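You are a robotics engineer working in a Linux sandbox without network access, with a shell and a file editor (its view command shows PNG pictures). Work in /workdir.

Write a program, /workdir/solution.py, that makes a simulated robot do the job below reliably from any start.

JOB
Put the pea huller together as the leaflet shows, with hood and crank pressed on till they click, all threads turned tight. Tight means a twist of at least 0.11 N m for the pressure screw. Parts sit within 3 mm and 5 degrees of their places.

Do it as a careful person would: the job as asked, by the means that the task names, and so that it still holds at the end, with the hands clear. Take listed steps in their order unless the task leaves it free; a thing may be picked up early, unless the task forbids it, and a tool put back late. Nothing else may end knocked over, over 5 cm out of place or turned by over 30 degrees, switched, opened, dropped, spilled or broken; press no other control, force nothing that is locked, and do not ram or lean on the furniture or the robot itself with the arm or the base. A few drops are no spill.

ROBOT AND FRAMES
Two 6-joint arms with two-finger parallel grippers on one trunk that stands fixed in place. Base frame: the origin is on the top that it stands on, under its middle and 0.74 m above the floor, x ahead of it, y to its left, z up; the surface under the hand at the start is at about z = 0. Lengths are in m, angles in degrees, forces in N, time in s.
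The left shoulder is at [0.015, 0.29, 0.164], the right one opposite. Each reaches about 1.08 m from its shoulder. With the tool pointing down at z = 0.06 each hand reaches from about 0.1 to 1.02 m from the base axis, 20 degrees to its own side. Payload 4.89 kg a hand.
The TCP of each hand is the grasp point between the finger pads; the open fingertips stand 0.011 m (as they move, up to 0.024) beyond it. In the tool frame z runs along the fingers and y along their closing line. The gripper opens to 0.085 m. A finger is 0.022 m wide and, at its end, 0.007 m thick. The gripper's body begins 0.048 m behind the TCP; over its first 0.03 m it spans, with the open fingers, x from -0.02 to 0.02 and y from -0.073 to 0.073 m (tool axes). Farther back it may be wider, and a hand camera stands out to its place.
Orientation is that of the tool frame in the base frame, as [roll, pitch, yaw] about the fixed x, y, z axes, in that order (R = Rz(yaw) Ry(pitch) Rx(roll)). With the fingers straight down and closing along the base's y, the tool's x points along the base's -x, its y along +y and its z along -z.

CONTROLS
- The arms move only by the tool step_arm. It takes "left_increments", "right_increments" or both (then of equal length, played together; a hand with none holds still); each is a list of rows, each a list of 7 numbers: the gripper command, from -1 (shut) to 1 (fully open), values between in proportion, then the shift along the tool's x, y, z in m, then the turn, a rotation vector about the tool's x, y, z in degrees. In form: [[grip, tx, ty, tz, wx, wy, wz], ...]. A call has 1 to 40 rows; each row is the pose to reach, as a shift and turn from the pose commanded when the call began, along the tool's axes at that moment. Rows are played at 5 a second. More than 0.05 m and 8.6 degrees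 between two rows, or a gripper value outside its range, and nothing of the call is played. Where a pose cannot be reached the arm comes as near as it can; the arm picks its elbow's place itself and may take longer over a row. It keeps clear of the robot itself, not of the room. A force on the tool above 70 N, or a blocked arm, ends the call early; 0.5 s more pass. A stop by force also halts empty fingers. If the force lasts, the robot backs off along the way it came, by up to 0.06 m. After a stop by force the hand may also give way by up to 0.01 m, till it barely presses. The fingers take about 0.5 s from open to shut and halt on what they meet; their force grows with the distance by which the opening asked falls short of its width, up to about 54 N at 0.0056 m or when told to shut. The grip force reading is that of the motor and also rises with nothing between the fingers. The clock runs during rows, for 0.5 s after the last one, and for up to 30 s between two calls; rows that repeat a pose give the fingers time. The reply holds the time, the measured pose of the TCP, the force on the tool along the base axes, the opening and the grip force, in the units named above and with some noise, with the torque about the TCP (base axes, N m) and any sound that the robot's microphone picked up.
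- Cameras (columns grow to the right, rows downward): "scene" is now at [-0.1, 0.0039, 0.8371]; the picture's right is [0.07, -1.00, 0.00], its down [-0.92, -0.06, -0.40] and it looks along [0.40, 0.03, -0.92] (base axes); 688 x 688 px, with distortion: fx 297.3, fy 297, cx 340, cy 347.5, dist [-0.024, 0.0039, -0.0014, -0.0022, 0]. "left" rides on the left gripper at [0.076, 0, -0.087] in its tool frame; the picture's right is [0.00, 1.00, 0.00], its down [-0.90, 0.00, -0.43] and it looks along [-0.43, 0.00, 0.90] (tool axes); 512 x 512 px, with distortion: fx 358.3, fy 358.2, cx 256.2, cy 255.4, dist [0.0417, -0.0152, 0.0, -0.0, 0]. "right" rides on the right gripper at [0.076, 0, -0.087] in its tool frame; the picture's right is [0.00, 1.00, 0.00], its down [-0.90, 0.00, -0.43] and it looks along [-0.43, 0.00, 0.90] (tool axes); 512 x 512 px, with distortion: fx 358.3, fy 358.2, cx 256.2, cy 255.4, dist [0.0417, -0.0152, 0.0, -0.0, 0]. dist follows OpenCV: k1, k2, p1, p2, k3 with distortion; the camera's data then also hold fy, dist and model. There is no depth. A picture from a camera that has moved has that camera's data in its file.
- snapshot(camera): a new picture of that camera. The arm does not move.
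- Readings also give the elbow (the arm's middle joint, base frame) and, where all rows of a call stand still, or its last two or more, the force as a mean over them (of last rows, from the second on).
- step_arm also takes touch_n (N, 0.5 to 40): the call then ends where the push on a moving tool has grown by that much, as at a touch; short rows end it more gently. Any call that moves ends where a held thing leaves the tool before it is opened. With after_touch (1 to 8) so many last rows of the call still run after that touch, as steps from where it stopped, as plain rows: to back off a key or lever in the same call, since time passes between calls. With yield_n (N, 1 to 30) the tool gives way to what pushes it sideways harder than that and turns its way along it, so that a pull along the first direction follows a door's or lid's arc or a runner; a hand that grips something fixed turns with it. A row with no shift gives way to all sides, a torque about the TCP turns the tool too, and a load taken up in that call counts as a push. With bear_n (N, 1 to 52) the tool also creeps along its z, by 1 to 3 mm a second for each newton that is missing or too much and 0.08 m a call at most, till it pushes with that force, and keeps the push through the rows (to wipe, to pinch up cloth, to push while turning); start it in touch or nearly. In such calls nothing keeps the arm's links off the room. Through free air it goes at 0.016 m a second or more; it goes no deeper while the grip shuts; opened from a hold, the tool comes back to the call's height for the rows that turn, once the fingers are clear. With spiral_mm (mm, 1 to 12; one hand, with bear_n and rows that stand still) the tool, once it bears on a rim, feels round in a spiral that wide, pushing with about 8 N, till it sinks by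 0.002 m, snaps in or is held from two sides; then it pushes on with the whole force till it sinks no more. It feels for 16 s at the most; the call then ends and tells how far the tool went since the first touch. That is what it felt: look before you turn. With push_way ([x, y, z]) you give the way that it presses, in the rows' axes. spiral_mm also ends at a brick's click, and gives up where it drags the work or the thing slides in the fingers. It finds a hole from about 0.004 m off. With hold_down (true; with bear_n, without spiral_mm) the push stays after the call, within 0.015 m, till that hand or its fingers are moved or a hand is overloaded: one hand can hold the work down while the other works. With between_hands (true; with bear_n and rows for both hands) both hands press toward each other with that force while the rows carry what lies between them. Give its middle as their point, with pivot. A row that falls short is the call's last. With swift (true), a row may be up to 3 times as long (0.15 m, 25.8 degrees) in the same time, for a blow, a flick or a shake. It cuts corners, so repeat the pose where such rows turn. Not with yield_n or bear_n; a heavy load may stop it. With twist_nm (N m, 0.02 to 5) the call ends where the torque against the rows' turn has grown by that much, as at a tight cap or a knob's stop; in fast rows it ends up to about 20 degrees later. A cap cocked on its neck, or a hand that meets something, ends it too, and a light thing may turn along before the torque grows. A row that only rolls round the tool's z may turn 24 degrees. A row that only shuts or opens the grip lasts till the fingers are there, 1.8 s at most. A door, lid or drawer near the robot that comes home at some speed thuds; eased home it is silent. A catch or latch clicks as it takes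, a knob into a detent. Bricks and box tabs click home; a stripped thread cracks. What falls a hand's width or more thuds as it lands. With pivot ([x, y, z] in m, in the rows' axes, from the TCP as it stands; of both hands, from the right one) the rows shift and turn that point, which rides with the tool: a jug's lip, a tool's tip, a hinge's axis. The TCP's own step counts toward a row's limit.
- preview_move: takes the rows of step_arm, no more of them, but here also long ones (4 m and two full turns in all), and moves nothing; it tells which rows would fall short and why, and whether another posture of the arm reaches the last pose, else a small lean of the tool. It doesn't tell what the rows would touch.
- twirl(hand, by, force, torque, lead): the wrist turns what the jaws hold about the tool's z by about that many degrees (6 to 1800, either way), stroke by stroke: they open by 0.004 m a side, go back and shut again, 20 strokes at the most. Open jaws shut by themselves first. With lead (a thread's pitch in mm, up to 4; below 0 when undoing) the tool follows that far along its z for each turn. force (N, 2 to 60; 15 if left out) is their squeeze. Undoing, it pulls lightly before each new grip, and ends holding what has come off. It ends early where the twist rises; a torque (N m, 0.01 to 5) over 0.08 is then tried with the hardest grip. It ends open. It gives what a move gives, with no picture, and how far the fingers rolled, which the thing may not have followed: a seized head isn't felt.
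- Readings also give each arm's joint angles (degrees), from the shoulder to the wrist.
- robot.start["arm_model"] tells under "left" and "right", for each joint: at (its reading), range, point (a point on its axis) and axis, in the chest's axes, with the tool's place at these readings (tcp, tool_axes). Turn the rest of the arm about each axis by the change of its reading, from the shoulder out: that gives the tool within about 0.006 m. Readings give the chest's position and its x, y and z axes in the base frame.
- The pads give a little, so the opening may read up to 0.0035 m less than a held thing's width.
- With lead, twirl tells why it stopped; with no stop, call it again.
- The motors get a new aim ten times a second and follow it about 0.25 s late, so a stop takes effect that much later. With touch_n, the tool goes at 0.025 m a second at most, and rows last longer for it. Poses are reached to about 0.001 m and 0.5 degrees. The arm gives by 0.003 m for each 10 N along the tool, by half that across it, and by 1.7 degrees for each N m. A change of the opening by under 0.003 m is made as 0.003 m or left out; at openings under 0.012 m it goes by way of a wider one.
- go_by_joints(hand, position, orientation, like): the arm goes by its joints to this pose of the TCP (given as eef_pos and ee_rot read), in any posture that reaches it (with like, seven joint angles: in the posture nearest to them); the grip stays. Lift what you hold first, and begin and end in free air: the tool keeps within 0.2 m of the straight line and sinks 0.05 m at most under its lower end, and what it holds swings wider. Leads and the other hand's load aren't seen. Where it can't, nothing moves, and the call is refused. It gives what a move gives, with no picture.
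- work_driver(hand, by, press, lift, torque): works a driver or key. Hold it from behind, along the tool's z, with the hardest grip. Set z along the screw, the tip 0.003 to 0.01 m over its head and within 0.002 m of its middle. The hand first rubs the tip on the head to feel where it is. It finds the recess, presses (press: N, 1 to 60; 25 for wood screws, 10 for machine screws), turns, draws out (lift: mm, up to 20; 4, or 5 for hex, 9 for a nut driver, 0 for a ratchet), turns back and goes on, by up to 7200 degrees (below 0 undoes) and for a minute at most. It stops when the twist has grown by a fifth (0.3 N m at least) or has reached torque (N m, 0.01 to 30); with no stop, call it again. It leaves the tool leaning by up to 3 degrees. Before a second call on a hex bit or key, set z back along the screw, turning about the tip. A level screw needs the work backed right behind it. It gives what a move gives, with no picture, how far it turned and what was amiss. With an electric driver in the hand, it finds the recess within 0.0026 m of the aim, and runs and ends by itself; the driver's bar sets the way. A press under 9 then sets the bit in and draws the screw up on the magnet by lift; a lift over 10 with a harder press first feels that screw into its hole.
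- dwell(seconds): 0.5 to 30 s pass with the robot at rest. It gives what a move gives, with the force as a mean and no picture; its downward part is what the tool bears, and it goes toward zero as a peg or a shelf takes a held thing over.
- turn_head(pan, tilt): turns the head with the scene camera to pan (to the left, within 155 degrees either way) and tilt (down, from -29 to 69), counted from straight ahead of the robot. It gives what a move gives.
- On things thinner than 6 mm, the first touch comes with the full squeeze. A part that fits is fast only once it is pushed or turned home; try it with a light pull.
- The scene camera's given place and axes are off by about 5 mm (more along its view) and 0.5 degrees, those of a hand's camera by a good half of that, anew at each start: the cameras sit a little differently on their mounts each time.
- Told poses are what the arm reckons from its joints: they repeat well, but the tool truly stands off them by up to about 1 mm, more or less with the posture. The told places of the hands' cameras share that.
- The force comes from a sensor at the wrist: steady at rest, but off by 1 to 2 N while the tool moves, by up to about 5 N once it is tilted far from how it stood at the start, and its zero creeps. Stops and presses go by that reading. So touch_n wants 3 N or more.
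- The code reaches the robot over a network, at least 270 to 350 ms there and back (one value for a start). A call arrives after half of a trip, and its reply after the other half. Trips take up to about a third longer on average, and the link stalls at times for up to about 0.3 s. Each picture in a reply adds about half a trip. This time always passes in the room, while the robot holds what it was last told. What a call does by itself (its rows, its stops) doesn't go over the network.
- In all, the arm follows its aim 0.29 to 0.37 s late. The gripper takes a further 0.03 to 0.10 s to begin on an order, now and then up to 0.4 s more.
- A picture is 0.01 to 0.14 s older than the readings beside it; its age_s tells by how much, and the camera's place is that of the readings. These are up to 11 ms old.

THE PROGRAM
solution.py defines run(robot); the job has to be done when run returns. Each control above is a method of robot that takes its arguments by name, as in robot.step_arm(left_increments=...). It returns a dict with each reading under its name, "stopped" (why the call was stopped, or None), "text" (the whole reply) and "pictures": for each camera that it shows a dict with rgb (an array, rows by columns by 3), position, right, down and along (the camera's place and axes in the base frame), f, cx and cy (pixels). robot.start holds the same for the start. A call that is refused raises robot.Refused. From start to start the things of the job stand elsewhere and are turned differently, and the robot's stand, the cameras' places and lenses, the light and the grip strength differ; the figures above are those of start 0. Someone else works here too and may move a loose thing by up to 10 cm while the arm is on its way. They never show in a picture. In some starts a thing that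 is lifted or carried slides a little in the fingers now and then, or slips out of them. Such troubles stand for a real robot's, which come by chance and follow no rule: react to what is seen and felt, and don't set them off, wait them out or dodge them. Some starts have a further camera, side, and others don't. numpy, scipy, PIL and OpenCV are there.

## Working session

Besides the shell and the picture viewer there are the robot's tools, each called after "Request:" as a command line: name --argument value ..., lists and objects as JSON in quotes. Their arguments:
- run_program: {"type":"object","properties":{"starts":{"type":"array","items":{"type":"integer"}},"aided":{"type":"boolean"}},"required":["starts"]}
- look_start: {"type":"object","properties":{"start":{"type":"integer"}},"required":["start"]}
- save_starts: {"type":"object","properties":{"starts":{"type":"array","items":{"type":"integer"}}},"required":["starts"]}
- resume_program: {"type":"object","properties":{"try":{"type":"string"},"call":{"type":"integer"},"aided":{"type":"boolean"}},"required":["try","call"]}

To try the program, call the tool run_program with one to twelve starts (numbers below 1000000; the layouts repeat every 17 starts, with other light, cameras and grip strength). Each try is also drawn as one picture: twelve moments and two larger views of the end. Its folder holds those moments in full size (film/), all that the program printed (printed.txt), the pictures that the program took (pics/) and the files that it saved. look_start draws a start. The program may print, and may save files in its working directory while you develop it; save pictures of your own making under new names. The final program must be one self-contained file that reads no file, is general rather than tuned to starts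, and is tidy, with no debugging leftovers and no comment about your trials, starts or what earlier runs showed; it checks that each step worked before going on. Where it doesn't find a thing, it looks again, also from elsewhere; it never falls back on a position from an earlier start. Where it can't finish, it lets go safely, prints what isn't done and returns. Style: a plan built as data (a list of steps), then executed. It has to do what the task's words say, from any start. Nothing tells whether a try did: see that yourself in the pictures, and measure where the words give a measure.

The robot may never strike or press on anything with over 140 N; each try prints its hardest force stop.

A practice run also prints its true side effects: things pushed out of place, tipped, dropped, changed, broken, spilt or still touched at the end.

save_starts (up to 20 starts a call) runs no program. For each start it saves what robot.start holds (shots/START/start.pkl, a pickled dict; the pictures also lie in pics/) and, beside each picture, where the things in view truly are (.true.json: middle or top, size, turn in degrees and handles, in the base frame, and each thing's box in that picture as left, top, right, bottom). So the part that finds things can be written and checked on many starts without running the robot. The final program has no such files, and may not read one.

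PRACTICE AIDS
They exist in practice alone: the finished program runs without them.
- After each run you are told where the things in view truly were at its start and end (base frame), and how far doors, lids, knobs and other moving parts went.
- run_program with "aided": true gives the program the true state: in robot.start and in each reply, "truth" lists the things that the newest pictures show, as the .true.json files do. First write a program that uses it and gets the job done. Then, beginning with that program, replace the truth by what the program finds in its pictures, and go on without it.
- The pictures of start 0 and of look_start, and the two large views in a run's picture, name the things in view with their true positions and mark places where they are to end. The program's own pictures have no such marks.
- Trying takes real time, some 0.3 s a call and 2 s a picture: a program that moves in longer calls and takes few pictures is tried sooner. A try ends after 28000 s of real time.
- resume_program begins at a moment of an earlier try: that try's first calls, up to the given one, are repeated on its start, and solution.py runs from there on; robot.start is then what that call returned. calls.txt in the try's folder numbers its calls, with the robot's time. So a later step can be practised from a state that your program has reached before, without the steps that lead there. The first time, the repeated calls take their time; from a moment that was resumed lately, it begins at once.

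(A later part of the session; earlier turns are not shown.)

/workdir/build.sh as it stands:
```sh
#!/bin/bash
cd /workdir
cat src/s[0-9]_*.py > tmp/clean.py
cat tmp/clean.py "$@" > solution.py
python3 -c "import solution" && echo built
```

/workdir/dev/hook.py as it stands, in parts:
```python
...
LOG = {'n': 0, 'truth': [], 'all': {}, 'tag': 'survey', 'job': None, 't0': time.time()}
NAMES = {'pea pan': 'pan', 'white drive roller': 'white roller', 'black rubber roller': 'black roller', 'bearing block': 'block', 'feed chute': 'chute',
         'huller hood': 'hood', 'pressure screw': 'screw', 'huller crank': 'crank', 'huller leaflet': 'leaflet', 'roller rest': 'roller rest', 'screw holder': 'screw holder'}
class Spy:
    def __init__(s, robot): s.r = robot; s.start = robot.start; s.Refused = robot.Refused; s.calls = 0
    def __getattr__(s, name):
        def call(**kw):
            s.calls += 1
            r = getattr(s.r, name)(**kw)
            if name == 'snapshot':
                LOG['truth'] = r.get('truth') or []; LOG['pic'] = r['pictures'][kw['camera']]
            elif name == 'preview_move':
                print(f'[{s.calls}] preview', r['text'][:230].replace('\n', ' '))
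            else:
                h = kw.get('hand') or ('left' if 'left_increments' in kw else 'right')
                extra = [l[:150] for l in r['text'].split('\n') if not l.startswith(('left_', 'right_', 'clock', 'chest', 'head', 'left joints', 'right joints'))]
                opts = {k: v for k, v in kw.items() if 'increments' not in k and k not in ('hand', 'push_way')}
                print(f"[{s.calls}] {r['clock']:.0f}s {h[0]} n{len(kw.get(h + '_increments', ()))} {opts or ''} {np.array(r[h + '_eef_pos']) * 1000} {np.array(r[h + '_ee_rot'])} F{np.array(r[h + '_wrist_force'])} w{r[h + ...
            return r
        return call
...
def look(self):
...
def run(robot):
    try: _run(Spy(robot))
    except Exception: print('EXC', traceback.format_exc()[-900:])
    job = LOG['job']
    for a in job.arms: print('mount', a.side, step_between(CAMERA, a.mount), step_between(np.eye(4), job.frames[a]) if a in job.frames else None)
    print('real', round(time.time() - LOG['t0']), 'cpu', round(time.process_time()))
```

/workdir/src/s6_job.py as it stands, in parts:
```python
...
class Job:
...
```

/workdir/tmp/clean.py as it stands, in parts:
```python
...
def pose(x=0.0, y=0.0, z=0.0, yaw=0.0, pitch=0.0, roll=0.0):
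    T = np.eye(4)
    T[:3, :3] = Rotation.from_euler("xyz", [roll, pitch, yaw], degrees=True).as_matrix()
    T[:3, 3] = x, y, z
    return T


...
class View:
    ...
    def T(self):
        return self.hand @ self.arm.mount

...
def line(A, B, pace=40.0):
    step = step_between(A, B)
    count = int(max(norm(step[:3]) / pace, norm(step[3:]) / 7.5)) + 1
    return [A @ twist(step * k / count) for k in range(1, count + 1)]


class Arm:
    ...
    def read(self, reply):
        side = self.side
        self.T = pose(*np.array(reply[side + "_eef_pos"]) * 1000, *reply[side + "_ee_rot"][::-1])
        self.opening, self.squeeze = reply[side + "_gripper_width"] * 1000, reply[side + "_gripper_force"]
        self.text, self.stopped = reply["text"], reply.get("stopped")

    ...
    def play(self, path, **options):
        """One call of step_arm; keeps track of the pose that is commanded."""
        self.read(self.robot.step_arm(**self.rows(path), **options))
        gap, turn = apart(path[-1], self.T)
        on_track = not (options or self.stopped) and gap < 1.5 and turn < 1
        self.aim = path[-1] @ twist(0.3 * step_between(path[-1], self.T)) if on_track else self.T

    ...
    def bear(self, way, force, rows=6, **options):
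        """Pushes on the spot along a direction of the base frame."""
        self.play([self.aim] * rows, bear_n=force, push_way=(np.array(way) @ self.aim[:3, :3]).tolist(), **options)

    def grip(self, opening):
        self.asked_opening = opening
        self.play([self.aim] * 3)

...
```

Request:
run_program --starts '[1,2,3,4,5,6]' --aided true

```text
start 1: the program ran to its end; ended at 117 s after 56 calls; force stops 0; side effects: none; picture: runs/017_start1/film.png
truly, at the start (base frame, m): pea pan middle [0.33, 0.078, 0.018], turned -16.0 degrees; white drive roller middle [0.288, -0.322, 0.023], turned 74.0 degrees; black rubber roller middle [0.352, -0.31, 0.023], turned 15.0 degrees; bearing block middle [0.393, -0.084, 0.015], turned 57.0 degrees; bearing block middle [0.402, -0.594, 0.015], turned 31.0 degrees; feed chute middle [0.141, 0.117, 0.019], turned -23.0 degrees; huller hood middle [0.444, 0.262, 0.013], turned 2.0 degrees; pressure screw middle [0.436, -0.292, 0.014], turned -29.0 degrees; pressure screw middle [0.35, -0.576, 0.014], turned 169.0 degrees; huller crank middle [0.08, -0.186, 0.01], turned 33.0 degrees; huller leaflet middle [0.609, -0.07, 0.133], turned -102.0 degrees; screw holder middle [0.315, -0.465, 0.009], turned 0.0 degrees
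truly, at the end (base frame, m): pea pan middle [0.319, 0.043, 0.018], turned -29.0 degrees; white drive roller middle [0.288, -0.322, 0.023], turned 74.0 degrees; black rubber roller middle [0.352, -0.31, 0.023], turned 15.0 degrees; bearing block middle [0.393, -0.084, 0.015], turned 57.0 degrees; bearing block middle [0.402, -0.594, 0.015], turned 31.0 degrees; feed chute middle [0.141, 0.117, 0.019], turned -23.0 degrees; huller hood middle [0.444, 0.262, 0.013], turned 2.0 degrees; pressure screw middle [0.436, -0.292, 0.014], turned -29.0 degrees; pressure screw middle [0.35, -0.576, 0.014], turned 169.0 degrees; huller crank middle [0.08, -0.186, 0.01], turned 33.0 degrees; roller rest middle [0.32, -0.31, 0.007], turned -90.0 degrees; huller leaflet middle [0.609, -0.07, 0.133], turned -102.0 degrees
r rest', array([ 320. , -310. ,    0.5])), ('leaflet', array([514.6, -49.9,   0.5]))]
>> find real 78
>> choose_pan real 78
[45] preview every row is in reach
>> pick_pan real 79
[46] 102s l n20  [315.6  27.7 172.5] [179.8  -0.3  74.1] F[0.2 0.1 0.2] w85.1/0
[47] 103s l n1  [315.4  27.3 150.1] [179.9   0.2  74.1] F[0.7 0.7 0.5] w85.1/0
  VIEW v015_pick_pan [330.  78.  18.] y-16 t0
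  fit ['pan'] [335.3  96.    0. ] 74.0 moved [ 0.1 -0.2  0.  -0.  -0.   0. ] agree 0.95
[49] 105s l n3  [316.1  28.1  84.8] [-179.9    0.1   74.1] F[0.7 0.4 0.4] w46.4/0
  VIEW v016_pick_pan [330.  78.  18.] y-16 t0
  fit ['pan'] [335.7  96.5  -0. ] 74.1 moved [ 0.6 -0.1 -0.  -0.  -0.   0.1] agree 0.91
[51] 107s l n2  [316.5  28.7  77.9] [180.    0.2  74.1] F[0.7 0.4 0.4] w36.5/0
[52] 110s l n8 {'touch_n': 8} [316.5  28.4  40.6] [180.    0.1  74.1] F[0.4 0.6 0.2] w36.5/0
[53] 111s l n3  [316.4  28.4  40.7] [180.    0.2  74.1] F[0.1 0.1 0.3] w17.9/49
>> in_hand_pan real 91
  VIEW v017_in_hand_pan [330.  78.  18.] y-16 t0
  fit ['pan'] [335.8  96.5  -0.4] 74.1 moved [-0.1 -0.  -0.4 -0.   0.7 -0. ] agree 0.78
[55] 114s l n5  [316.2  28.   70.6] [-180.    -0.1   74.1] F[ 1.   0.6 -1.3] w17.9/49
>> bring_pan real 95
[56] 116s l n18  [252.2 -30.6 219.8] [179.9  -0.2  45.9] F[ 0.4  0.6 -0.1] w0.0/36 heard: thud stopped in row 10 (left hand): the held thing left the tool; the commanded pose is now the measured one
EXC y(robot))
         ~~~~^^^^^^^^^^^^
  File "solution.py", line 785, in run
    job.perform(step)
    ~~~~~~~~~~~^^^^^^
  File "solution.py", line 754, in perform
    self.bring(part, step, goal, held)
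    ~~~~~~~~~~^^^^^^^^^^^^^^^^^^^^^^^^
  File "solution.py", line 865, in g
    try: return f(self, *a, **k)
                ~^^^^^^^^^^^^^^^
  File "solution.py", line 681, in bring
    arm.travel(way[0] @ inv(held), self.free_height(50))
    ~~~~~~~~~~^^^^^^^^^^^^^^^^^^^^^^^^^^^^^^^^^^^^^^^^^^
  File "solution.py", line 509, in travel
    self.follow(self.route(self.aim, T, height))
    ~~~~~~~~~~~^^^^^^^^^^^^^^^^^^^^^^^^^^^^^^^^^
  File "solution.py", line 435, in follow
    raise Trouble(f"the {self.side} arm was stopped: {self.stopped}")
<run_path>.Trouble: the left arm was stopped: stopped in row 10 (left hand): the held thing left the tool; the commanded pose is now the measured one

mount right [-1.2 -2.7 -6.  -0.2  0.3 -0. ] [ 289.7 -100.2   -0.    -0.     0.    -0.1]
mount left [-2.2  0.7  2.3  0.  -0.1 -0.4] [ 289.6 -100.1   -0.    -0.     0.    -0.1]
real 97 cpu 5

start 2: the program ran to its end; ended at 792 s after 316 calls; force stops 0; side effects: none; picture: runs/017_start2/film.png
truly, at the start (base frame, m): pea pan middle [0.358, 0.135, 0.018], turned 160.0 degrees; white drive roller middle [0.305, -0.269, 0.023], turned 64.0 degrees; black rubber roller middle [0.37, -0.268, 0.023], turned 5.0 degrees; bearing block middle [0.406, -0.078, 0.015], turned -5.0 degrees; bearing block middle [0.471, -0.335, 0.015], turned -57.0 degrees; feed chute middle [0.199, 0.158, 0.019], turned -154.0 degrees; huller hood middle [0.351, 0.272, 0.013], turned 177.0 degrees; pressure screw middle [0.186, -0.144, 0.014], turned 174.0 degrees; pressure screw middle [0.392, -0.496, 0.014], turned 142.0 degrees; huller crank middle [0.114, -0.22, 0.01], turned 5.0 degrees; huller leaflet middle [0.604, -0.054, 0.133], turned -80.0 degrees; screw holder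 middle [0.315, -0.415, 0.009], turned 0.0 degrees
truly, at the end (base frame, m): pea pan middle [0.203, -0.051, 0.026], turned -90.0 degrees; white drive roller middle [0.29, -0.061, 0.08], turned 180.0 degrees; feed chute middle [0.235, -0.05, 0.086], turned -90.0 degrees; huller hood middle [0.29, -0.05, 0.141], turned -90.0 degrees; pressure screw middle [0.29, -0.107, 0.161], turned -88.0 degrees; pressure screw middle [0.29, 0.007, 0.161], turned -89.0 degrees; huller crank middle [0.293, -0.187, 0.016], turned 161.0 degrees; roller rest middle [0.339, -0.263, 0.007], turned -100.0 degrees; screw holder middle [0.315, -0.415, 0.009], turned 0.0 degrees; huller leaflet middle [0.604, -0.054, 0.133], turned -80.0 degrees
3 -0.9] w20.1/48
>> bring_crank real 753
[303] 765s l n17  [ 343.6 -200.9   97.6] [180.   11.9 -89.9] F[ 0.7 -0.5 -0.3] w20.1/49
>> in_hand_crank real 759
  VIEW v063_in_hand_crank [ 317. -183.   79.] y0 t90
  fit ['crank'] [ 288.5 -147.5   79.7] 0.1 moved [ 0.  -0.5  0.2 -0.6 -0.   0. ] agree 0.81
[305] 767s l n2  [ 343.7 -200.9   97.7] [180.   11.9 -89.9] F[ 0.2 -0.4 -0.4] w20.1/49
[306] 770s l n10 {'touch_n': 6} [ 344.2 -175.9   98.5] [-179.9   11.6  -89.6] F[-0.1 -3.  -0.2] w20.1/49 stopped in row 10 (left hand): the force on the tool changed by as much as was asked; the commanded pose now lies on the row's line, as far along as t
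[307] 772s l n2 {'touch_n': 6} [ 344.1 -176.1   98.3] [180.   11.5 -90. ] F[-0.3 -2.9 -0.5] w20.1/48 stopped in row 2 (left hand): the force on the tool changed by as much as was asked; the commanded pose now lies on the row's line, as far along as th
   crank: 1.1 mm short 0 0
[308] 774s l n6  [ 339.7 -176.7   72.6] [179.8  12.1 -90.3] F[ 7.3 -3.9  4.2] w19.8/48
[309] 776s l n3  [ 339.7 -176.8   72.3] [179.8  12.  -90.2] F[ 0.3 -0.1  1. ] w23.9/0
[310] 781s l n15  [ 286.1 -174.6   41.5] [-179.8   11.4  -90.1] F[ 0.4 -0.1  0.1] w23.9/0
[311] 782s l n3  [ 286.1 -174.6   41.5] [-179.8   11.4  -90.1] F[ 0.8 -0.2 -0.2] w36.1/0
[312] 784s l n5  [ 285.8 -183.    91.1] [-179.8   11.4  -90.1] F[ 0.3 -0.6 -0.2] w36.1/0
[313] 787s l n3  [ 285.9 -183.    91. ] [-179.8   11.4  -90.1] F[ 0.4 -0.3 -0.2] w0.0/39
[314] 788s l n3  [ 288.7 -165.6   99.4] [180.    0.4 -90.2] F[ 0.  -1.  -0.7] w0.0/38
[315] 790s l n2  [ 289.3 -165.5   99.3] [-180.     0.1  -89.8] F[-0.4 -0.8 -0.5] w0.0/38
[316] 792s l n7 {'touch_n': 5} [ 290.  -152.8   99.4] [179.9   0.2 -89.8] F[-0.1 -0.6 -0.1] w0.0/39
EXC Traceback (most recent call last):
  File "solution.py", line 880, in run
    try: _run(Spy(robot))
         ~~~~^^^^^^^^^^^^
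  File "solution.py", line 785, in run
    job.perform(step)
    ~~~~~~~~~~~^^^^^^
  File "solution.py", line 755, in perform
    step.finish(self, part, grip)
    ~~~~~~~~~~~^^^^^^^^^^^^^^^^^^
  File "solution.py", line 748, in snap_crank
    self.press(T, np.array([0, 1.0, 0]))
    ~~~~~~~~~~^^^^^^^^^^^^^^^^^^^^^^^^^^
  File "solution.py", line 707, in press
    raise Trouble("there was nothing to press on")
<run_path>.Trouble: there was nothing to press on

mount right [ 0.6  0.9 -1.1 -0.1 -0.2  0. ] [289.8 -50.   -0.   -0.    0.   -0. ]
mount left [-3.6  3.1  2.8 -0.1  0.2 -0. ] [289.2 -49.9  -0.   -0.    0.   -0. ]
real 792 cpu 8

start 3: the program ran to its end; ended at 179 s after 83 calls; force stops 0; side effects: none; picture: runs/017_start3/film.png
truly, at the start (base frame, m): pea pan middle [0.125, 0.176, 0.018], turned 167.0 degrees; white drive roller middle [0.288, -0.239, 0.023], turned 68.0 degrees; black rubber roller middle [0.353, -0.234, 0.023], turned 9.0 degrees; bearing block middle [0.116, -0.077, 0.015], turned 162.0 degrees; bearing block middle [0.221, -0.26, 0.015], turned -19.0 degrees; feed chute middle [0.274, 0.214, 0.019], turned -4.0 degrees; huller hood middle [0.434, 0.352, 0.013], turned 38.0 degrees; pressure screw middle [0.46, -0.174, 0.014], turned 159.0 degrees; pressure screw middle [0.343, -0.428, 0.014], turned 7.0 degrees; huller crank middle [0.144, -0.164, 0.01], turned -9.0 degrees; huller leaflet middle [0.617, 0.003, 0.133], turned -96.0 degrees; screw holder middle [0.315, -0.365, 0.009], turned 0.0 degrees
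truly, at the end (base frame, m): pea pan middle [0.204, 0.0, 0.026], turned -90.0 degrees; white drive roller middle [0.289, -0.239, 0.023], turned -6.0 degrees; black rubber roller middle [0.353, -0.234, 0.023], turned 174.0 degrees; bearing block middle [0.116, -0.077, 0.015], turned 162.0 degrees; bearing block middle [0.221, -0.26, 0.015], turned -19.0 degrees; feed chute middle [0.274, 0.214, 0.019], turned -4.0 degrees; huller hood middle [0.434, 0.352, 0.013], turned 38.0 degrees; pressure screw middle [0.46, -0.174, 0.014], turned 159.0 degrees; huller crank middle [0.144, -0.164, 0.01], turned -9.0 degrees; roller rest middle [0.321, -0.231, 0.007], turned -96.0 degrees; screw holder middle [0.315, -0.365, 0.009], turned 0.0 degrees; huller leaflet middle [0.617, 0.003, 0.133], turned -96.0 degrees
8/0
>> inspect_pan real 133
[72] 162s r n3  [151.8  -0.  152.9] [-180.     0.4    0.2] F[ 0.7 -0.1 -0.2] w84.9/0
  VIEW v019_inspect_pan [204.   0.  26.] y-90 t0
>> find real 134
>> choose_whiteroller real 134
[74] preview every row is in reach
>> pick_whiteroller real 135
[75] 168s r n20  [ 289.3 -227.3  149.3] [179.8  -0.2 -96.2] F[ 0.4 -0.2  0.8] w84.9/0
  VIEW v020_pick_whiteroller [ 288. -239.   23.] y68 t90
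  fit ['white roller'] [ 290.  -227.8   23. ] -5.7 moved [ 0.8 -0.5  0.   0.  -0.   0.3] agree 0.81
[77] 170s r n3  [ 288.9 -228.    84.1] [-179.9   -0.2  -95.6] F[ 0.3 -0.1  0.4] w57.9/0
  VIEW v021_pick_whiteroller [ 288. -239.   23.] y68 t90
  fit ['white roller'] [ 289.7 -227.4   23. ] -5.8 moved [-0.3  0.3  0.   0.   0.  -0. ] agree 0.82
[79] 172s r n2  [ 289.2 -227.2   77.3] [-179.9   -0.2  -95.7] F[ 0.7 -0.1  1.2] w48.0/0
[80] 174s r n8 {'touch_n': 8} [ 289.6 -227.1   39.1] [-179.9   -0.2  -95.7] F[0.6 0.1 0.6] w48.0/0
[81] 176s r n3  [ 289.6 -227.    39.3] [-179.9    0.2  -95.9] F[0.8 0.1 0.5] w29.7/56
>> in_hand_whiteroller real 144
  VIEW v022_in_hand_whiteroller [ 288. -239.   23.] y174 t90
  fit ['white roller'] [ 289.5 -228.7   24.1] -5.9 moved [-0.  -1.4  1.1 -0.3  0.   0. ] agree 0.76
[83] 178s r n4  [ 289.5 -227.3   69.2] [179.8   0.1 -95.9] F[ 0.9  0.1 -0.4] w0.0/45 stopped in row 4 (right hand): the held thing left the tool; the commanded pose is now the measured one
EXC  last):
  File "solution.py", line 880, in run
    try: _run(Spy(robot))
         ~~~~^^^^^^^^^^^^
  File "solution.py", line 785, in run
    job.perform(step)
    ~~~~~~~~~~~^^^^^^
  File "solution.py", line 753, in perform
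    held = self.pick(part, grip)
  File "solution.py", line 865, in g
    try: return f(self, *a, **k)
                ~^^^^^^^^^^^^^^^
  File "solution.py", line 666, in pick
    arm.go(pose(z=30) @ arm.aim, pace=10, within=4)
    ~~~~~~^^^^^^^^^^^^^^^^^^^^^^^^^^^^^^^^^^^^^^^^^
  File "solution.py", line 438, in go
    self.follow(line(self.aim, T, pace) + [T])
    ~~~~~~~~~~~^^^^^^^^^^^^^^^^^^^^^^^^^^^^^^^
  File "solution.py", line 435, in follow
    raise Trouble(f"the {self.side} arm was stopped: {self.stopped}")
<run_path>.Trouble: the right arm was stopped: stopped in row 4 (right hand): the held thing left the tool; the commanded pose is now the measured one

mount right [ 4.4 -0.9  5.3 -0.3 -0.2  0.2] [290.4   0.1   0.    0.    0.    0.1]
mount left [-3.   0.5 -2.9  0.1  0.2 -0.4] [289.8  -1.    0.    0.    0.    0.1]
real 147 cpu 5

start 4: the program ran to its end; ended at 256 s after 132 calls; force stops 0; side effects: none; picture: runs/017_start4/film.png
truly, at the start (base frame, m): pea pan middle [0.26, 0.168, 0.018], turned -25.0 degrees; white drive roller middle [0.302, -0.198, 0.023], turned 77.0 degrees; black rubber roller middle [0.365, -0.183, 0.023], turned 18.0 degrees; bearing block middle [0.465, -0.271, 0.015], turned -55.0 degrees; bearing block middle [0.212, -0.423, 0.015], turned 64.0 degrees; feed chute middle [0.037, 0.272, 0.019], turned -18.0 degrees; huller hood middle [0.353, 0.382, 0.013], turned 99.0 degrees; pressure screw middle [0.459, -0.386, 0.014], turned -66.0 degrees; pressure screw middle [0.118, -0.188, 0.014], turned -159.0 degrees; huller crank middle [0.203, -0.17, 0.01], turned -18.0 degrees; huller leaflet middle [0.592, 0.021, 0.133], turned -88.0 degrees; screw holder middle [0.315, -0.365, 0.009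], turned 0.0 degrees; roller rest middle [0.333, -0.185, 0.007], turned -87.0 degrees
truly, at the end (base frame, m): pea pan middle [0.204, 0.0, 0.026], turned -90.0 degrees; white drive roller middle [0.29, -0.012, 0.08], turned -180.0 degrees; black rubber roller middle [0.29, 0.0, 0.11], turned 0.0 degrees; bearing block middle [0.467, -0.27, 0.015], turned -57.0 degrees; bearing block middle [0.212, -0.423, 0.015], turned 64.0 degrees; feed chute middle [0.037, 0.272, 0.019], turned -18.0 degrees; huller hood middle [0.353, 0.382, 0.013], turned 99.0 degrees; pressure screw middle [0.459, -0.386, 0.014], turned -66.0 degrees; pressure screw middle [0.118, -0.188, 0.014], turned -159.0 degrees; huller crank middle [0.203, -0.17, 0.01], turned -18.0 degrees; roller rest middle [0.333, -0.185, 0.007], turned -87.0 degrees; screw holder middle [0.315, -0.365, 0.009], turned 0.0 degrees; huller leaflet middle [0.592, 0.021, 0.133], turned -88.0 degrees
ry row is in reach
>> pick_block real 210
[122] 239s r n20  [ 363.2 -762.   277.5] [-179.7    0.1  136.2] F[ 0.1 -0.7 -0.2] w85.2/0
[123] 244s r n17  [ 464.8 -270.8  152.3] [ 179.8    0.4 -145. ] F[ 0.4 -0.7 -0.3] w85.2/0
[124] 245s r n2  [ 465.2 -270.8  149.6] [ 179.9   -0.3 -145. ] F[ 0.2 -0.7  0. ] w85.2/0
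  VIEW v030_pick_block [ 465. -271.   15.] y-55 t0 [ 212. -423.   15.] y64 t0
  fit ['block'] [ 464.3 -271.1    0.2] 35.1 moved [-0.7  0.3 -0.  -0.  -0.   0.1] agree 0.95
[126] 247s r n3  [ 464.2 -271.8   84.3] [ 179.9   -0.3 -145. ] F[ 0.4 -0.9 -0.4] w46.0/0
  VIEW v031_pick_block [ 465. -271.   15.] y-55 t0 [ 212. -423.   15.] y64 t0
  fit ['block'] [ 464.2 -271.2    0.2] 34.5 moved [-0.  -0.  -0.   0.  -0.  -0.6] agree 0.91
[128] 249s r n2  [ 464.2 -271.7   76.9] [ 180.    -0.2 -145.5] F[ 0.5 -0.5 -0.1] w36.0/0
[129] 252s r n8 {'touch_n': 8} [ 464.7 -270.9   39.1] [-179.8    0.1 -145.4] F[ 0.5 -0.6 -0.3] w36.0/0
[130] 254s r n3  [ 464.7 -270.9   39.3] [-179.8    0.1 -145.4] F[ 0.  -0.5 -0.1] w20.8/43
>> in_hand_block real 226
  VIEW v032_in_hand_block [ 465. -272.   15.] y-55 t0 [ 212. -423.   15.] y64 t0
  fit ['block'] [ 465.1 -270.8   -1. ] 34.6 moved [ 0.9 -0.  -1.2 -0.   0.3  0. ] agree 0.73
[132] 256s r n4  [ 464.1 -270.9   69. ] [-179.8    0.1 -145.4] F[ 0.5 -0.6 -0.3] w0.0/33 stopped in row 4 (right hand): the held thing left the tool; the commanded pose is now the measured one
EXC  last):
  File "solution.py", line 880, in run
    try: _run(Spy(robot))
         ~~~~^^^^^^^^^^^^
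  File "solution.py", line 785, in run
    job.perform(step)
    ~~~~~~~~~~~^^^^^^
  File "solution.py", line 753, in perform
    held = self.pick(part, grip)
  File "solution.py", line 865, in g
    try: return f(self, *a, **k)
                ~^^^^^^^^^^^^^^^
  File "solution.py", line 666, in pick
    arm.go(pose(z=30) @ arm.aim, pace=10, within=4)
    ~~~~~~^^^^^^^^^^^^^^^^^^^^^^^^^^^^^^^^^^^^^^^^^
  File "solution.py", line 438, in go
    self.follow(line(self.aim, T, pace) + [T])
    ~~~~~~~~~~~^^^^^^^^^^^^^^^^^^^^^^^^^^^^^^^
  File "solution.py", line 435, in follow
    raise Trouble(f"the {self.side} arm was stopped: {self.stopped}")
<run_path>.Trouble: the right arm was stopped: stopped in row 4 (right hand): the held thing left the tool; the commanded pose is now the measured one

mount right [-0.3 -0.7 -5.2 -0.2  0.2 -0.3] [288.6  -0.1  -0.   -0.    0.    0.2]
mount left [-1.6 -0.5  1.3  0.   0.3  0.1] [289.3  -0.   -0.   -0.    0.    0.1]
real 228 cpu 6

start 5: the program ran to its end; ended at 743 s after 287 calls; force stops 0; side effects: none; picture: runs/017_start5/film.png
truly, at the start (base frame, m): pea pan middle [0.286, 0.11, 0.018], turned 28.0 degrees; white drive roller middle [0.3, -0.348, 0.023], turned 71.0 degrees; black rubber roller middle [0.364, -0.34, 0.023], turned 12.0 degrees; bearing block middle [0.466, -0.29, 0.015], turned -3.0 degrees; bearing block middle [0.23, -0.367, 0.015], turned 135.0 degrees; feed chute middle [0.089, 0.168, 0.019], turned -75.0 degrees; huller hood middle [0.354, 0.242, 0.013], turned 5.0 degrees; pressure screw middle [0.352, -0.217, 0.014], turned 24.0 degrees; pressure screw middle [0.083, -0.066, 0.014], turned 60.0 degrees; huller crank middle [0.216, -0.255, 0.01], turned 0.0 degrees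; huller leaflet middle [0.577, 0.005, 0.133], turned -86.0 degrees; roller rest middle [0.332, -0.338, 0.007], turned -93.0 degrees; screw holder middle [0.315, -0.465, 0.009], turned 0.0 degrees
truly, at the end (base frame, m): pea pan middle [0.202, -0.099, 0.026], turned -90.0 degrees; white drive roller middle [0.29, -0.111, 0.08], turned 180.0 degrees; black rubber roller middle [0.29, -0.099, 0.11], turned 0.0 degrees; feed chute middle [0.235, -0.1, 0.086], turned -90.0 degrees; huller hood middle [0.29, -0.1, 0.141], turned -90.0 degrees; pressure screw middle [0.29, -0.157, 0.161], turned 94.0 degrees; pressure screw middle [0.29, -0.043, 0.161], turned 2.0 degrees; huller crank middle [0.221, -0.209, 0.014], turned -32.0 degrees; roller rest middle [0.332, -0.338, 0.007], turned -93.0 degrees; screw holder middle [0.315, -0.465, 0.009], turned 0.0 degrees; huller leaflet middle [0.577, 0.005, 0.133], turned -86.0 degrees
8  1.  -0.3] w19.9/60
>> in_hand_crank real 674
  VIEW v063_in_hand_crank [ 318. -234.   80.] y0 t90
  fit ['crank'] [ 290.3 -197.7   79.1] -0.5 moved [ 0.  -0.  -0.2 -0.4  0.   0. ] agree 0.88
[275] 717s l n2  [ 344.9 -252.    97.2] [179.8  11.9 -90.5] F[-2.   1.2 -0.3] w19.9/59
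[276] 718s l n2  [ 345. -252.   97.] [179.8  11.9 -90. ] F[-1.7  1.2 -0.4] w19.9/60
[277] 720s l n2  [ 344.2 -251.8   97.7] [179.8  11.9 -90. ] F[-1.7  1.4 -0.9] w19.9/60
[278] 723s l n10 {'touch_n': 6} [ 344.8 -225.9   97.6] [179.8  11.9 -89.9] F[-0.9 -0.9 -0.2] w19.9/60 stopped in row 10 (left hand): the force on the tool changed by as much as was asked; the commanded pose now lies on the row's line, as far along as t
[279] 725s l n2 {'touch_n': 6} [ 344.3 -225.9   97.8] [-179.8   11.8  -89.9] F[-1.3 -1.1 -0.2] w19.9/60 stopped in row 2 (left hand): the force on the tool changed by as much as was asked; the commanded pose now lies on the row's line, as far along as th
   crank: 0.4 mm short 0 0
[280] 727s l n6  [ 339.5 -226.3   72.8] [-179.9   11.9  -90.3] F[ 4.9 -2.6  2.8] w19.5/59
[281] 729s l n3  [ 339.5 -226.4   72.5] [-180.    11.9  -90.3] F[-1.4  0.9  0. ] w23.9/0
[282] 733s l n15  [ 286.3 -224.9   40.3] [-179.5   11.8  -89.7] F[-0.7  0.8 -0.5] w23.9/0
[283] 735s l n3  [ 286.3 -224.9   40.2] [-179.5   11.8  -89.7] F[-0.9  0.7 -0.3] w35.9/0
[284] 737s l n5  [ 286.3 -233.4   90.6] [-179.5   11.8  -89.7] F[-1.   1.  -0.8] w35.9/0
[285] 739s l n3  [ 286.4 -233.4   90.5] [-179.5   11.8  -89.7] F[-1.2  1.3 -0.6] w0.0/48
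[286] 740s l n3  [ 290.1 -215.7   98.9] [-180.     0.2  -90.3] F[ 0.   0.9 -0.2] w0.0/48
[287] 743s l n6 {'touch_n': 5} [ 290.3 -203.8   98.8] [-180.     0.2  -90.3] F[ 0.   0.6 -0.1] w0.0/48
EXC Traceback (most recent call last):
  File "solution.py", line 880, in run
    try: _run(Spy(robot))
         ~~~~^^^^^^^^^^^^
  File "solution.py", line 785, in run
    job.perform(step)
    ~~~~~~~~~~~^^^^^^
  File "solution.py", line 755, in perform
    step.finish(self, part, grip)
    ~~~~~~~~~~~^^^^^^^^^^^^^^^^^^
  File "solution.py", line 748, in snap_crank
    self.press(T, np.array([0, 1.0, 0]))
    ~~~~~~~~~~^^^^^^^^^^^^^^^^^^^^^^^^^^
  File "solution.py", line 707, in press
    raise Trouble("there was nothing to press on")
<run_path>.Trouble: there was nothing to press on

mount right [ 2.7 -2.3  2.7 -0.4  0.3  0.4] [ 289.  -100.9    0.    -0.     0.    -0.2]
mount left [-1.1  3.   1.1 -0.1  0.1 -0.2] [ 289.9 -100.7    0.    -0.     0.    -0.1]
real 708 cpu 8

start 6: the program ran to its end; ended at 132 s after 58 calls; force stops 0; side effects: ps pan is still touched; picture: runs/017_start6/film.png
truly, at the start (base frame, m): pea pan middle [0.122, 0.089, 0.018], turned 163.0 degrees; white drive roller middle [0.298, -0.33, 0.023], turned 62.0 degrees; black rubber roller middle [0.363, -0.331, 0.023], turned 3.0 degrees; bearing block middle [0.387, -0.162, 0.015], turned -173.0 degrees; bearing block middle [0.119, -0.283, 0.015], turned 137.0 degrees; feed chute middle [0.107, 0.271, 0.019], turned 79.0 degrees; huller hood middle [0.369, 0.225, 0.013], turned 65.0 degrees; pressure screw middle [0.44, -0.346, 0.014], turned -33.0 degrees; pressure screw middle [0.368, -0.563, 0.014], turned -137.0 degrees; huller crank middle [0.194, -0.251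, 0.01], turned 2.0 degrees; huller leaflet middle [0.587, -0.129, 0.133], turned -88.0 degrees; screw holder middle [0.315, -0.465, 0.009], turned 0.0 degrees
truly, at the end (base frame, m): pea pan middle [0.19, -0.101, 0.036], turned -84.0 degrees; white drive roller middle [0.298, -0.33, 0.023], turned 62.0 degrees; black rubber roller middle [0.363, -0.331, 0.023], turned 3.0 degrees; bearing block middle [0.387, -0.162, 0.015], turned -173.0 degrees; bearing block middle [0.119, -0.283, 0.015], turned 137.0 degrees; feed chute middle [0.107, 0.271, 0.019], turned 79.0 degrees; huller hood middle [0.369, 0.225, 0.013], turned 65.0 degrees; pressure screw middle [0.44, -0.346, 0.014], turned -33.0 degrees; pressure screw middle [0.368, -0.563, 0.014], turned -137.0 degrees; huller crank middle [0.194, -0.251, 0.01], turned 2.0 degrees; roller rest middle [0.332, -0.324, 0.007], turned -102.0 degrees; screw holder middle [0.315, -0.465, 0.009], turned 0.0 degrees
 n16  [136.9 138.4 149.9] [-179.9    0.  -106.9] F[0.3 0.1 0.4] w85.1/0
  VIEW v015_pick_pan [122.  89.  18.] y163 t0
  fit ['pan'] [115.5  70.5   0. ] -106.8 moved [ 0.9 -0.8  0.  -0.  -0.   0.2] agree 0.92
[48] 108s l n3  [135.7 138.2  85.3] [-179.9    0.  -107. ] F[ 0.7 -0.1 -0.2] w46.5/0
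  VIEW v016_pick_pan [122.  89.  18.] y163 t0
  fit ['pan'] [115.8  70.7   0. ] -106.9 moved [-0.2  0.2  0.  -0.  -0.  -0.1] agree 0.90
[50] 110s l n2  [136. 139.  78.] [-179.9    0.  -107. ] F[ 0.1 -0.4  0. ] w36.4/0
[51] 113s l n8 {'touch_n': 8} [135.8 138.1  40.3] [-179.9    0.  -107. ] F[ 0.9 -0.3  0.3] w36.4/0
[52] 115s l n3  [135.9 138.   40.6] [ 179.8    0.  -107. ] F[ 0.3 -0.3  0.3] w17.8/47
>> in_hand_pan real 99
  VIEW v017_in_hand_pan [122.  89.  18.] y163 t0
  fit ['pan'] [114.9  69.9   1.4] -107.0 moved [ 1.  -0.   1.3 -0.  -0.4 -0. ] agree 0.80
[54] 118s l n5  [136.2 138.6  70.6] [ 179.6    0.  -107. ] F[ 0.8 -0.4 -1.8] w17.8/46
>> bring_pan real 103
[55] 123s l n20  [138.6  43.1 219.3] [180.    0.1 150.8] F[ 0.8  0.2 -1.6] w17.8/47
[56] 128s l n20  [124.  -86.9 220.4] [179.9   0.   13.9] F[ 0.5  0.7 -1.7] w17.8/46
[57] 130s l n4  [121.5 -99.6 188.9] [179.9   0.3   0.2] F[ 0.3  0.1 -1. ] w17.8/47
[58] 132s l n8  [ 121.4 -100.    66.4] [179.9  -0.2  -0.3] F[-0.5 -0.4  2.3] w0.0/34 stopped in row 8 (left hand): the held thing left the tool; the commanded pose is now the measured one
EXC File "solution.py", line 880, in run
    try: _run(Spy(robot))
         ~~~~^^^^^^^^^^^^
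  File "solution.py", line 785, in run
    job.perform(step)
    ~~~~~~~~~~~^^^^^^
  File "solution.py", line 754, in perform
    self.bring(part, step, goal, held)
    ~~~~~~~~~~^^^^^^^^^^^^^^^^^^^^^^^^
  File "solution.py", line 865, in g
    try: return f(self, *a, **k)
                ~^^^^^^^^^^^^^^^
  File "solution.py", line 683, in bring
    arm.go(T @ inv(held), pace=20)
    ~~~~~~^^^^^^^^^^^^^^^^^^^^^^^^
  File "solution.py", line 438, in go
    self.follow(line(self.aim, T, pace) + [T])
    ~~~~~~~~~~~^^^^^^^^^^^^^^^^^^^^^^^^^^^^^^^
  File "solution.py", line 435, in follow
    raise Trouble(f"the {self.side} arm was stopped: {self.stopped}")
<run_path>.Trouble: the left arm was stopped: stopped in row 8 (left hand): the held thing left the tool; the commanded pose is now the measured one

mount right [ 0.2 -1.5 -0.2  0.   0.4 -0. ] [ 289.3 -100.3    0.    -0.     0.    -0.1]
mount left [-2.1  1.5 -1.7  0.1 -0.1  0.1] [ 288.7 -100.     0.    -0.     0.    -0.1]
real 119 cpu 5
```

```bash
cd /workdir && python3 - <<'E'
p='dev/hook.py'; s=open(p).read()
s=s.replace('''class Spy:''','''import builtins
LOGFILE = []
def print(*a, show=False):
    if not LOGFILE: LOGFILE.append(open('log.txt', 'w', buffering=1))
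    builtins.print(*a, file=LOGFILE[0])
    if show: builtins.print(*a)
class Spy:''')
s=s.replace("print('EXC', traceback.format_exc()[-900:])","print('EXC', traceback.format_exc()); print('EXC', traceback.format_exc()[-200:], show=True)")
s=s.replace("extra = [l[:150] for l in","extra = [l.replace('the force on the tool changed by as much as was asked', 'TOUCH').split('; the commanded')[0][:150] for l in")
open(p,'w').write(s)
E
grep -v VIEW runs/010_start0/printed.txt | cut -c1-260 | head -40
cat > dev/x1.py <<'E'
def tr(a, tag, kinds=('crank', 'white roller')):
    LOG['tag'] = tag; v = a.look(); print(tag, a.T[:3, 3], [(np.array(t['centre']) * 1000, t['yaw'], t['tilt'], t['foot_top_z']) for t in v.truth if NAMES[t['name']] in kinds], show=True)
def run(robot):
    robot = Spy(robot); job = Job(robot); R, L = job.arms
    L.asked_opening = 0; tr(L, 'start')
    for f in (8, 16, 24, 32, 40, 46, 52):
        L.bear((0, 1, 0), f); tr(L, f'bear{f}')
        if 'heard' in L.text: print(L.text[-100:], show=True); break
E
./build.sh dev/aided.py dev/hook.py dev/x1.py
```

```text
633 arc l [ 344.1 -122.9   84.9] err [-0.1 -0.1  1.7] [ 0.1  0.4 -0.1] F [1.8 0.1 4.8] M [-0.11  0.31  0.05] w 19.6 53.5 
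[('white drive roller', [0.29, -0.011, 0.08], 0.0, 90, [0.062, 0.097]), ('huller crank', [0.317, -0.109, 0.074], 0.0, 90, [0.057, 0.091])]
636 arc l [ 339.4 -123.2   69.9] err [ 0.7 -0.4  0. ] [ 0.1  0.  -0.3] F [ 3.6 -2.   4.1] M [-0.08  0.32  0.  ] w 19.6 53.4 
[('white drive roller', [0.29, -0.011, 0.08], 0.0, 90, [0.065, 0.095]), ('huller crank', [0.314, -0.109, 0.068], 0.0, 91, [0.043, 0.093])]
638 arc l [ 333.3 -123.3   58.9] err [ 3.3 -0.5  0.4] [-0.1  0.2 -0.6] F [13.  -4.4  3.1] M [-0.19  0.58 -0.24] w 19.6 53.4 
[('white drive roller', [0.29, -0.011, 0.08], 179.0, 90, [0.063, 0.097]), ('huller crank', [0.311, -0.109, 0.063], 0.0, 91, [0.033, 0.094])]
640 arc l [ 317.6 -123.    46. ] err [-1.  -0.2 -3.8] [ 0.2  0.  -0.2] F [13.9 -8.4 -8.1] M [-0.12  0.44 -0.48] w 19.6 53.4 
[('white drive roller', [0.29, -0.011, 0.08], -179.0, 90, [0.062, 0.099]), ('huller crank', [0.303, -0.109, 0.058], -1.0, 90, [0.021, 0.095])]
642 arc l [ 303.6 -122.9   42.4] err [-1.7 -0.1 -1.9] [ 0.2  0.  -0.2] F [ 8.9 -6.7 -7.9] M [-0.11  0.3  -0.4 ] w 19.6 53.8 
[('white drive roller', [0.29, -0.011, 0.081], -178.0, 89, [0.062, 0.1]), ('huller crank', [0.296, -0.109, 0.056], -2.0, 89, [0.016, 0.095])]
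644 arc l [ 291.6 -122.9   41.7] err [ 0.5 -0.1 -0.7] [ 0.4  0.4 -0.2] F [ 7.6 -4.1 -4.2] M [ 0.07  0.5  -0.34] w 19.9 53.8 
[('white drive roller', [0.29, -0.011, 0.081], -179.0, 90, [0.061, 0.1]), ('huller crank', [0.29, -0.109, 0.054], -12.0, 89, [0.016, 0.093])]
648 jaws l [ 291.4 -122.9   41.8] err [-0.2  0.   0.1] [ 0.1 -0.2  0.1] F [ 0.5  0.7 -0.6] M [-0.11  0.08  0.02] w 36.1 0.1 
[('white drive roller', [0.29, -0.011, 0.08], 180.0, 90, [0.061, 0.099]), ('huller crank', [0.29, -0.109, 0.052], 22.0, 91, [0.013, 0.09])]
650 line l [ 288.3 -120.5  123.6] err [-3.1  2.4  3.6] [-0.8 -0.7  1.1] F [ 0.2  0.5 -0.9] M [-0.09  0.02  0.  ] w 36.1 0.1 
651 jaws l [ 288.3 -120.6  123.5] err [ 0.  -0.1 -0.1] [ 0.1  0.  -0. ] F [ 0.2  0.7 -0.9] M [-0.12  0.02 -0.01] w 0.0 43.1 
653 line l [ 290.6 -112.1  119.7] err [ 0.1  0.1 -0.3] [-0.4 -0.   0.3] F [ 0.5  0.6 -0.3] M [-0.1   0.07  0.02] w 0.0 43.5 
656 exact l [ 290.8 -112.4   96.3] err [ 0.3 -0.2  0.3] [ 0.1 -0.  -0.2] F [ 0.3  0.9 -0.1] M [-0.15  0.05  0.03] w 0.0 42.9 
[('white drive roller', [0.29, -0.011, 0.08], 180.0, 90, [0.061, 0.099]), ('huller crank', [0.29, -0.109, 0.052], 22.0, 91, [0.013, 0.09])]
658 touch l [ 290.2 -107.5   96.3] err [-0.3 -5.3  0.3] [-0.1  0.  -0.2] F [ 0.2 -0.6 -0.5] M [-0.04  0.03  0.01] w 0.0 43.2 ["stopped in row 5 (left hand): the force on the tool changed by as much as was asked; the commanded pose now lies on the row's line, a
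[('white drive roller', [0.29, -0.011, 0.08], 180.0, 90, [0.061, 0.099]), ('huller crank', [0.29, -0.108, 0.052], 0.0, 90, [0.014, 0.09])]
660 bear10 l [ 290.  -107.2   96.4] err [-0.2  0.3  0.1] [-0.4 -0.1  0.4] F [  0.6 -10.    0.3] M [-0.18  0.01  0.  ] w 0.0 43.6 
662 bear15 l [ 290.4 -107.    96.6] err [0.4 0.2 0.2] [-0.2 -0.  -0.1] F [  1.  -13.5   0. ] M [-0.26  0.01 -0.01] w 0.0 43.5 
665 bear20 l [ 290.1 -107.2   97. ] err [-0.3 -0.2  0.4] [-0.2 -0.  -0. ] F [  1.5 -20.2   0. ] M [-0.32  0.03 -0.01] w 0.0 43.5 
667 bear25 l [ 290.4 -105.8   97.4] err [0.3 1.4 0.4] [-0.2 -0.1  0. ] F [  1.5 -24.    0. ] M [-0.39  0.   -0.02] w 0.0 43.7 ['heard: snap']
[('white drive roller', [0.29, -0.011, 0.08], -180.0, 90, [0.061, 0.099]), ('huller crank', [0.29, -0.107, 0.053], -5.0, 90, [0.015, 0.091])]
669 line l [ 290.7 -124.1   95.3] err [ 0.3  6.7 -2.1] [1.2 0.2 0.1] F [ 0.1  1.4 -0.4] M [-0.21  0.04  0.01] w 0.0 43.4 
670 line l [ 290.5 -124.   200. ] err [-0.2  0.1  0. ] [-0.2 -0.1  0. ] F [ 0.1  0.6 -0.9] M [-0.09  0.03  0.01] w 85.1 0.1 
672 travel l [ 289.7 -129.9  150.3] err [-0.8  0.3  0.3] [0.3 0.  0.1] F [ 1.   2.4 -0.9] M [-0.24  0.11  0.12] w 85.1 0.1 
[('white drive roller', [0.29, -0.011, 0.08], 180.0, 90, [0.061, 0.099]), ('huller crank', [0.29, -0.107, 0.053], 0.0, 90, [0.015, 0.09])]
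675 line l [ 290.6 -130.   260.1] err [ 0.9 -0.1  0.1] [0. 0. 0.] F [ 0.7  2.2 -1.5] M [-0.17  0.08  0.08] w 85.1 0.1 
682 travel l [290.6  57.2 260.3] err [0.1 0.4 0.3] [-0.  -0.2 -0.3] F [ 0.5  0.2 -0.5] M [-0.03  0.08  0.03] w 50.4 0.1 
685 exact l [291.4  56.7 184.9] err [ 0.9 -0.1 -0.1] [-0.2  0.  -0.2] F [0.  0.6 0.1] M [-0.09  0.02  0.02] w 50.4 0.1 
700 twirl 0.16 l [290.2  56.7 184. ]  F [0.1 0.9 0.1] M [-0.14  0.03  0.03] w 37.5 0.0 ['fingers rolled: 61.0', 'strokes: 3', 'stopped: the twist at the wrist rose to the torque asked for']
722 twirl 0.16 l [290.4  56.7 183.7]  F [ 0.1  1.1 -0.1] M [-0.17  0.02  0.02] w 37.5 0.1 ['fingers rolled: 0.0', 'strokes: 2', 'stopped: the twist at the wrist rose to the torque asked for']
734 twirl 0.22 l [290.5  56.7 183.5]  F [ 0.6  0.9 -0.7] M [-0.14  0.08  0.03] w 36.7 0.0 ['fingers rolled: 5.0', 'strokes: 2', 'stopped: the twist at the wrist rose to the torque asked for']
747 twirl 0.28 l [290.7  56.5 183.3]  F [ 0.7  1.1 -0.2] M [-0.15  0.1   0.02] w 37.5 0.0 ['fingers rolled: 5.0', 'strokes: 2', 'stopped: the twist at the wrist rose to the torque asked for']
760 twirl 0.34 l [290.7  55.9 182.8]  F [ 0.   1.  -0.6] M [-0.14  0.02  0.02] w 36.7 0.1 ['fingers rolled: 5.0', 'strokes: 2', 'stopped: the twist at the wrist rose to the torque asked for']
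772 twirl 0.4 l [290.6  55.7 182.7]  F [ 0.3  0.9 -0.2] M [-0.14  0.04  0.02] w 37.5 0.1 ['fingers rolled: 5.0', 'strokes: 2', 'stopped: the twist at the wrist rose to the torque asked for']
784 twirl 0.5 l [290.3  55.6 182.7]  F [0.5 1.3 0. ] M [-0.2   0.08  0.01] w 37.5 0.0 ['fingers rolled: 7.0', 'strokes: 2', 'stopped: the twist at the wrist rose to the torque asked for']
built
```

Request:
resume_program --try "017_start2" --call 307 --aided true

```text
start 2: the program ran to its end; ended at 781 s after 7 calls; force stops 0; side effects: ps crank is still touched; picture: runs/018_start2/film.png
truly, at the start (base frame, m): pea pan middle [0.358, 0.135, 0.018], turned 160.0 degrees; white drive roller middle [0.305, -0.269, 0.023], turned 64.0 degrees; black rubber roller middle [0.37, -0.268, 0.023], turned 5.0 degrees; bearing block middle [0.406, -0.078, 0.015], turned -5.0 degrees; bearing block middle [0.471, -0.335, 0.015], turned -57.0 degrees; feed chute middle [0.199, 0.158, 0.019], turned -154.0 degrees; huller hood middle [0.351, 0.272, 0.013], turned 177.0 degrees; pressure screw middle [0.186, -0.144, 0.014], turned 174.0 degrees; pressure screw middle [0.392, -0.496, 0.014], turned 142.0 degrees; huller crank middle [0.114, -0.22, 0.01], turned 5.0 degrees; huller leaflet middle [0.604, -0.054, 0.133], turned -80.0 degrees; screw holder middle [0.315, -0.415, 0.009], turned 0.0 degrees
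truly, at the end (base frame, m): pea pan middle [0.203, -0.051, 0.026], turned -90.0 degrees; white drive roller middle [0.29, -0.061, 0.08], turned -1.0 degrees; bearing block middle [0.29, -0.106, 0.131], turned -90.0 degrees; feed chute middle [0.235, -0.05, 0.086], turned -90.0 degrees; huller hood middle [0.29, -0.05, 0.141], turned -90.0 degrees; pressure screw middle [0.29, -0.107, 0.161], turned -88.0 degrees; pressure screw middle [0.29, 0.007, 0.161], turned -89.0 degrees; huller crank middle [0.318, -0.157, 0.082], turned 1.0 degrees; roller rest middle [0.339, -0.263, 0.007], turned -100.0 degrees; screw holder middle [0.315, -0.415, 0.009], turned 0.0 degrees; huller leaflet middle [0.604, -0.054, 0.133], turned -80.0 degrees
start [ 344.3 -176.1   98.5] [(array([290., -61.,  80.]), 0.0, 90, [0.062, 0.098]), (array([ 317., -158.,   80.]), 0.0, 90, [0.069, 0.091])]
bear8 [ 344.1 -175.9   98.7] [(array([290., -61.,  80.]), 0.0, 90, [0.062, 0.098]), (array([ 317., -158.,   81.]), 0.0, 90, [0.069, 0.092])]
bear16 [ 344.3 -175.1   99.1] [(array([290., -61.,  80.]), 0.0, 90, [0.062, 0.098]), (array([ 317., -158.,   81.]), 1.0, 90, [0.07, 0.092])]
bear24 [ 345.3 -173.7   99.9] [(array([290., -61.,  80.]), -1.0, 90, [0.062, 0.098]), (array([ 318., -157.,   82.]), 1.0, 90, [0.07, 0.093])]
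 axes: [[1.0, 0.0, 0.0], [0.0, 1.0, 0.0], [0.0, 0.0, 1.0]]
head pan, tilt: [-10.8, 66.4]
heard: snap
```

```bash
cd /workdir && cat > dev/x1.py <<'E'
def tr(a, tag, kinds=('crank', 'white roller')):
    LOG['tag'] = tag; v = a.look(); print(tag, a.T[:3, 3], [(np.array(t['centre']) * 1000, t['yaw'], t['tilt'], t['foot_top_z']) for t in v.truth if NAMES[t['name']] in kinds], show=True)
def run(robot):
    robot = Spy(robot); job = Job(robot); R, L = job.arms
    L.asked_opening = 0; T0 = L.T
    for f in (16, 24, 32, 40, 46, 52):
        L.bear((0, 1, 0), f); tr(L, f'bear{f}')
        if 'heard' in L.text: print(L.text[-100:], show=True); break
    L.grip(30); tr(L, 'open')
    L.grip(60); tr(L, 'open')
    L.play(line(L.T, pose(0, -12, 40) @ L.T, 10)); tr(L, 'up')
    for k in range(3): robot.dwell(seconds=1.3); tr(L, 'wait')
E
./build.sh dev/aided.py dev/hook.py dev/x1.py
```

```text
built
```

Request:
resume_program --try "017_start2" --call 307 --aided true

```text
start 2: the program ran to its end; ended at 794 s after 16 calls; force stops 0; side effects: none; picture: runs/019_start2/film.png
truly, at the start (base frame, m): pea pan middle [0.358, 0.135, 0.018], turned 160.0 degrees; white drive roller middle [0.305, -0.269, 0.023], turned 64.0 degrees; black rubber roller middle [0.37, -0.268, 0.023], turned 5.0 degrees; bearing block middle [0.406, -0.078, 0.015], turned -5.0 degrees; bearing block middle [0.471, -0.335, 0.015], turned -57.0 degrees; feed chute middle [0.199, 0.158, 0.019], turned -154.0 degrees; huller hood middle [0.351, 0.272, 0.013], turned 177.0 degrees; pressure screw middle [0.186, -0.144, 0.014], turned 174.0 degrees; pressure screw middle [0.392, -0.496, 0.014], turned 142.0 degrees; huller crank middle [0.114, -0.22, 0.01], turned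 5.0 degrees; huller leaflet middle [0.604, -0.054, 0.133], turned -80.0 degrees; screw holder middle [0.315, -0.415, 0.009], turned 0.0 degrees
truly, at the end (base frame, m): pea pan middle [0.203, -0.051, 0.026], turned -90.0 degrees; white drive roller middle [0.29, -0.061, 0.08], turned 0.0 degrees; black rubber roller middle [0.29, -0.049, 0.11], turned 0.0 degrees; bearing block middle [0.29, -0.107, 0.131], turned -90.0 degrees; feed chute middle [0.235, -0.05, 0.086], turned -90.0 degrees; huller hood middle [0.29, -0.05, 0.141], turned -90.0 degrees; pressure screw middle [0.29, -0.107, 0.161], turned -88.0 degrees; pressure screw middle [0.29, 0.007, 0.161], turned -89.0 degrees; huller crank middle [0.318, -0.157, 0.081], turned 0.0 degrees; roller rest middle [0.339, -0.263, 0.007], turned -100.0 degrees; screw holder middle [0.315, -0.415, 0.009], turned 0.0 degrees; huller leaflet middle [0.604, -0.054, 0.133], turned -80.0 degrees
bear16 [ 344.6 -174.8   99.1] [(array([290., -61.,  80.]), 0.0, 90, [0.062, 0.098]), (array([ 317., -158.,   81.]), 1.0, 90, [0.07, 0.092])]
bear24 [ 345.2 -173.7   99.7] [(array([290., -61.,  80.]), 0.0, 90, [0.062, 0.098]), (array([ 318., -157.,   81.]), 1.0, 90, [0.07, 0.093])]
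 axes: [[1.0, 0.0, 0.0], [0.0, 1.0, 0.0], [0.0, 0.0, 1.0]]
head pan, tilt: [-10.8, 66.4]
heard: snap
open [ 345.4 -174.3   99.3] [(array([290., -61.,  80.]), 0.0, 90, [0.062, 0.098]), (array([ 318., -157.,   81.]), 0.0, 90, [0.07, 0.092])]
open [ 345.4 -174.3   99.4] [(array([290., -61.,  80.]), 0.0, 90, [0.062, 0.098]), (array([ 318., -157.,   81.]), 0.0, 90, [0.07, 0.092])]
up [ 344.3 -180.9  138. ] [(array([290., -61.,  80.]), 0.0, 90, [0.062, 0.098]), (array([ 318., -157.,   81.]), 0.0, 90, [0.07, 0.092])]
wait [ 344.3 -180.9  138. ] [(array([290., -61.,  80.]), 0.0, 90, [0.062, 0.098]), (array([ 318., -157.,   81.]), 0.0, 90, [0.07, 0.092])]
wait [ 344.3 -180.9  138. ] [(array([290., -61.,  80.]), 0.0, 90, [0.062, 0.098]), (array([ 318., -157.,   81.]), 0.0, 90, [0.07, 0.092])]
wait [ 344.3 -180.9  138. ] [(array([290., -61.,  80.]), 0.0, 90, [0.062, 0.098]), (array([ 318., -157.,   81.]), 0.0, 90, [0.07, 0.092])]
```

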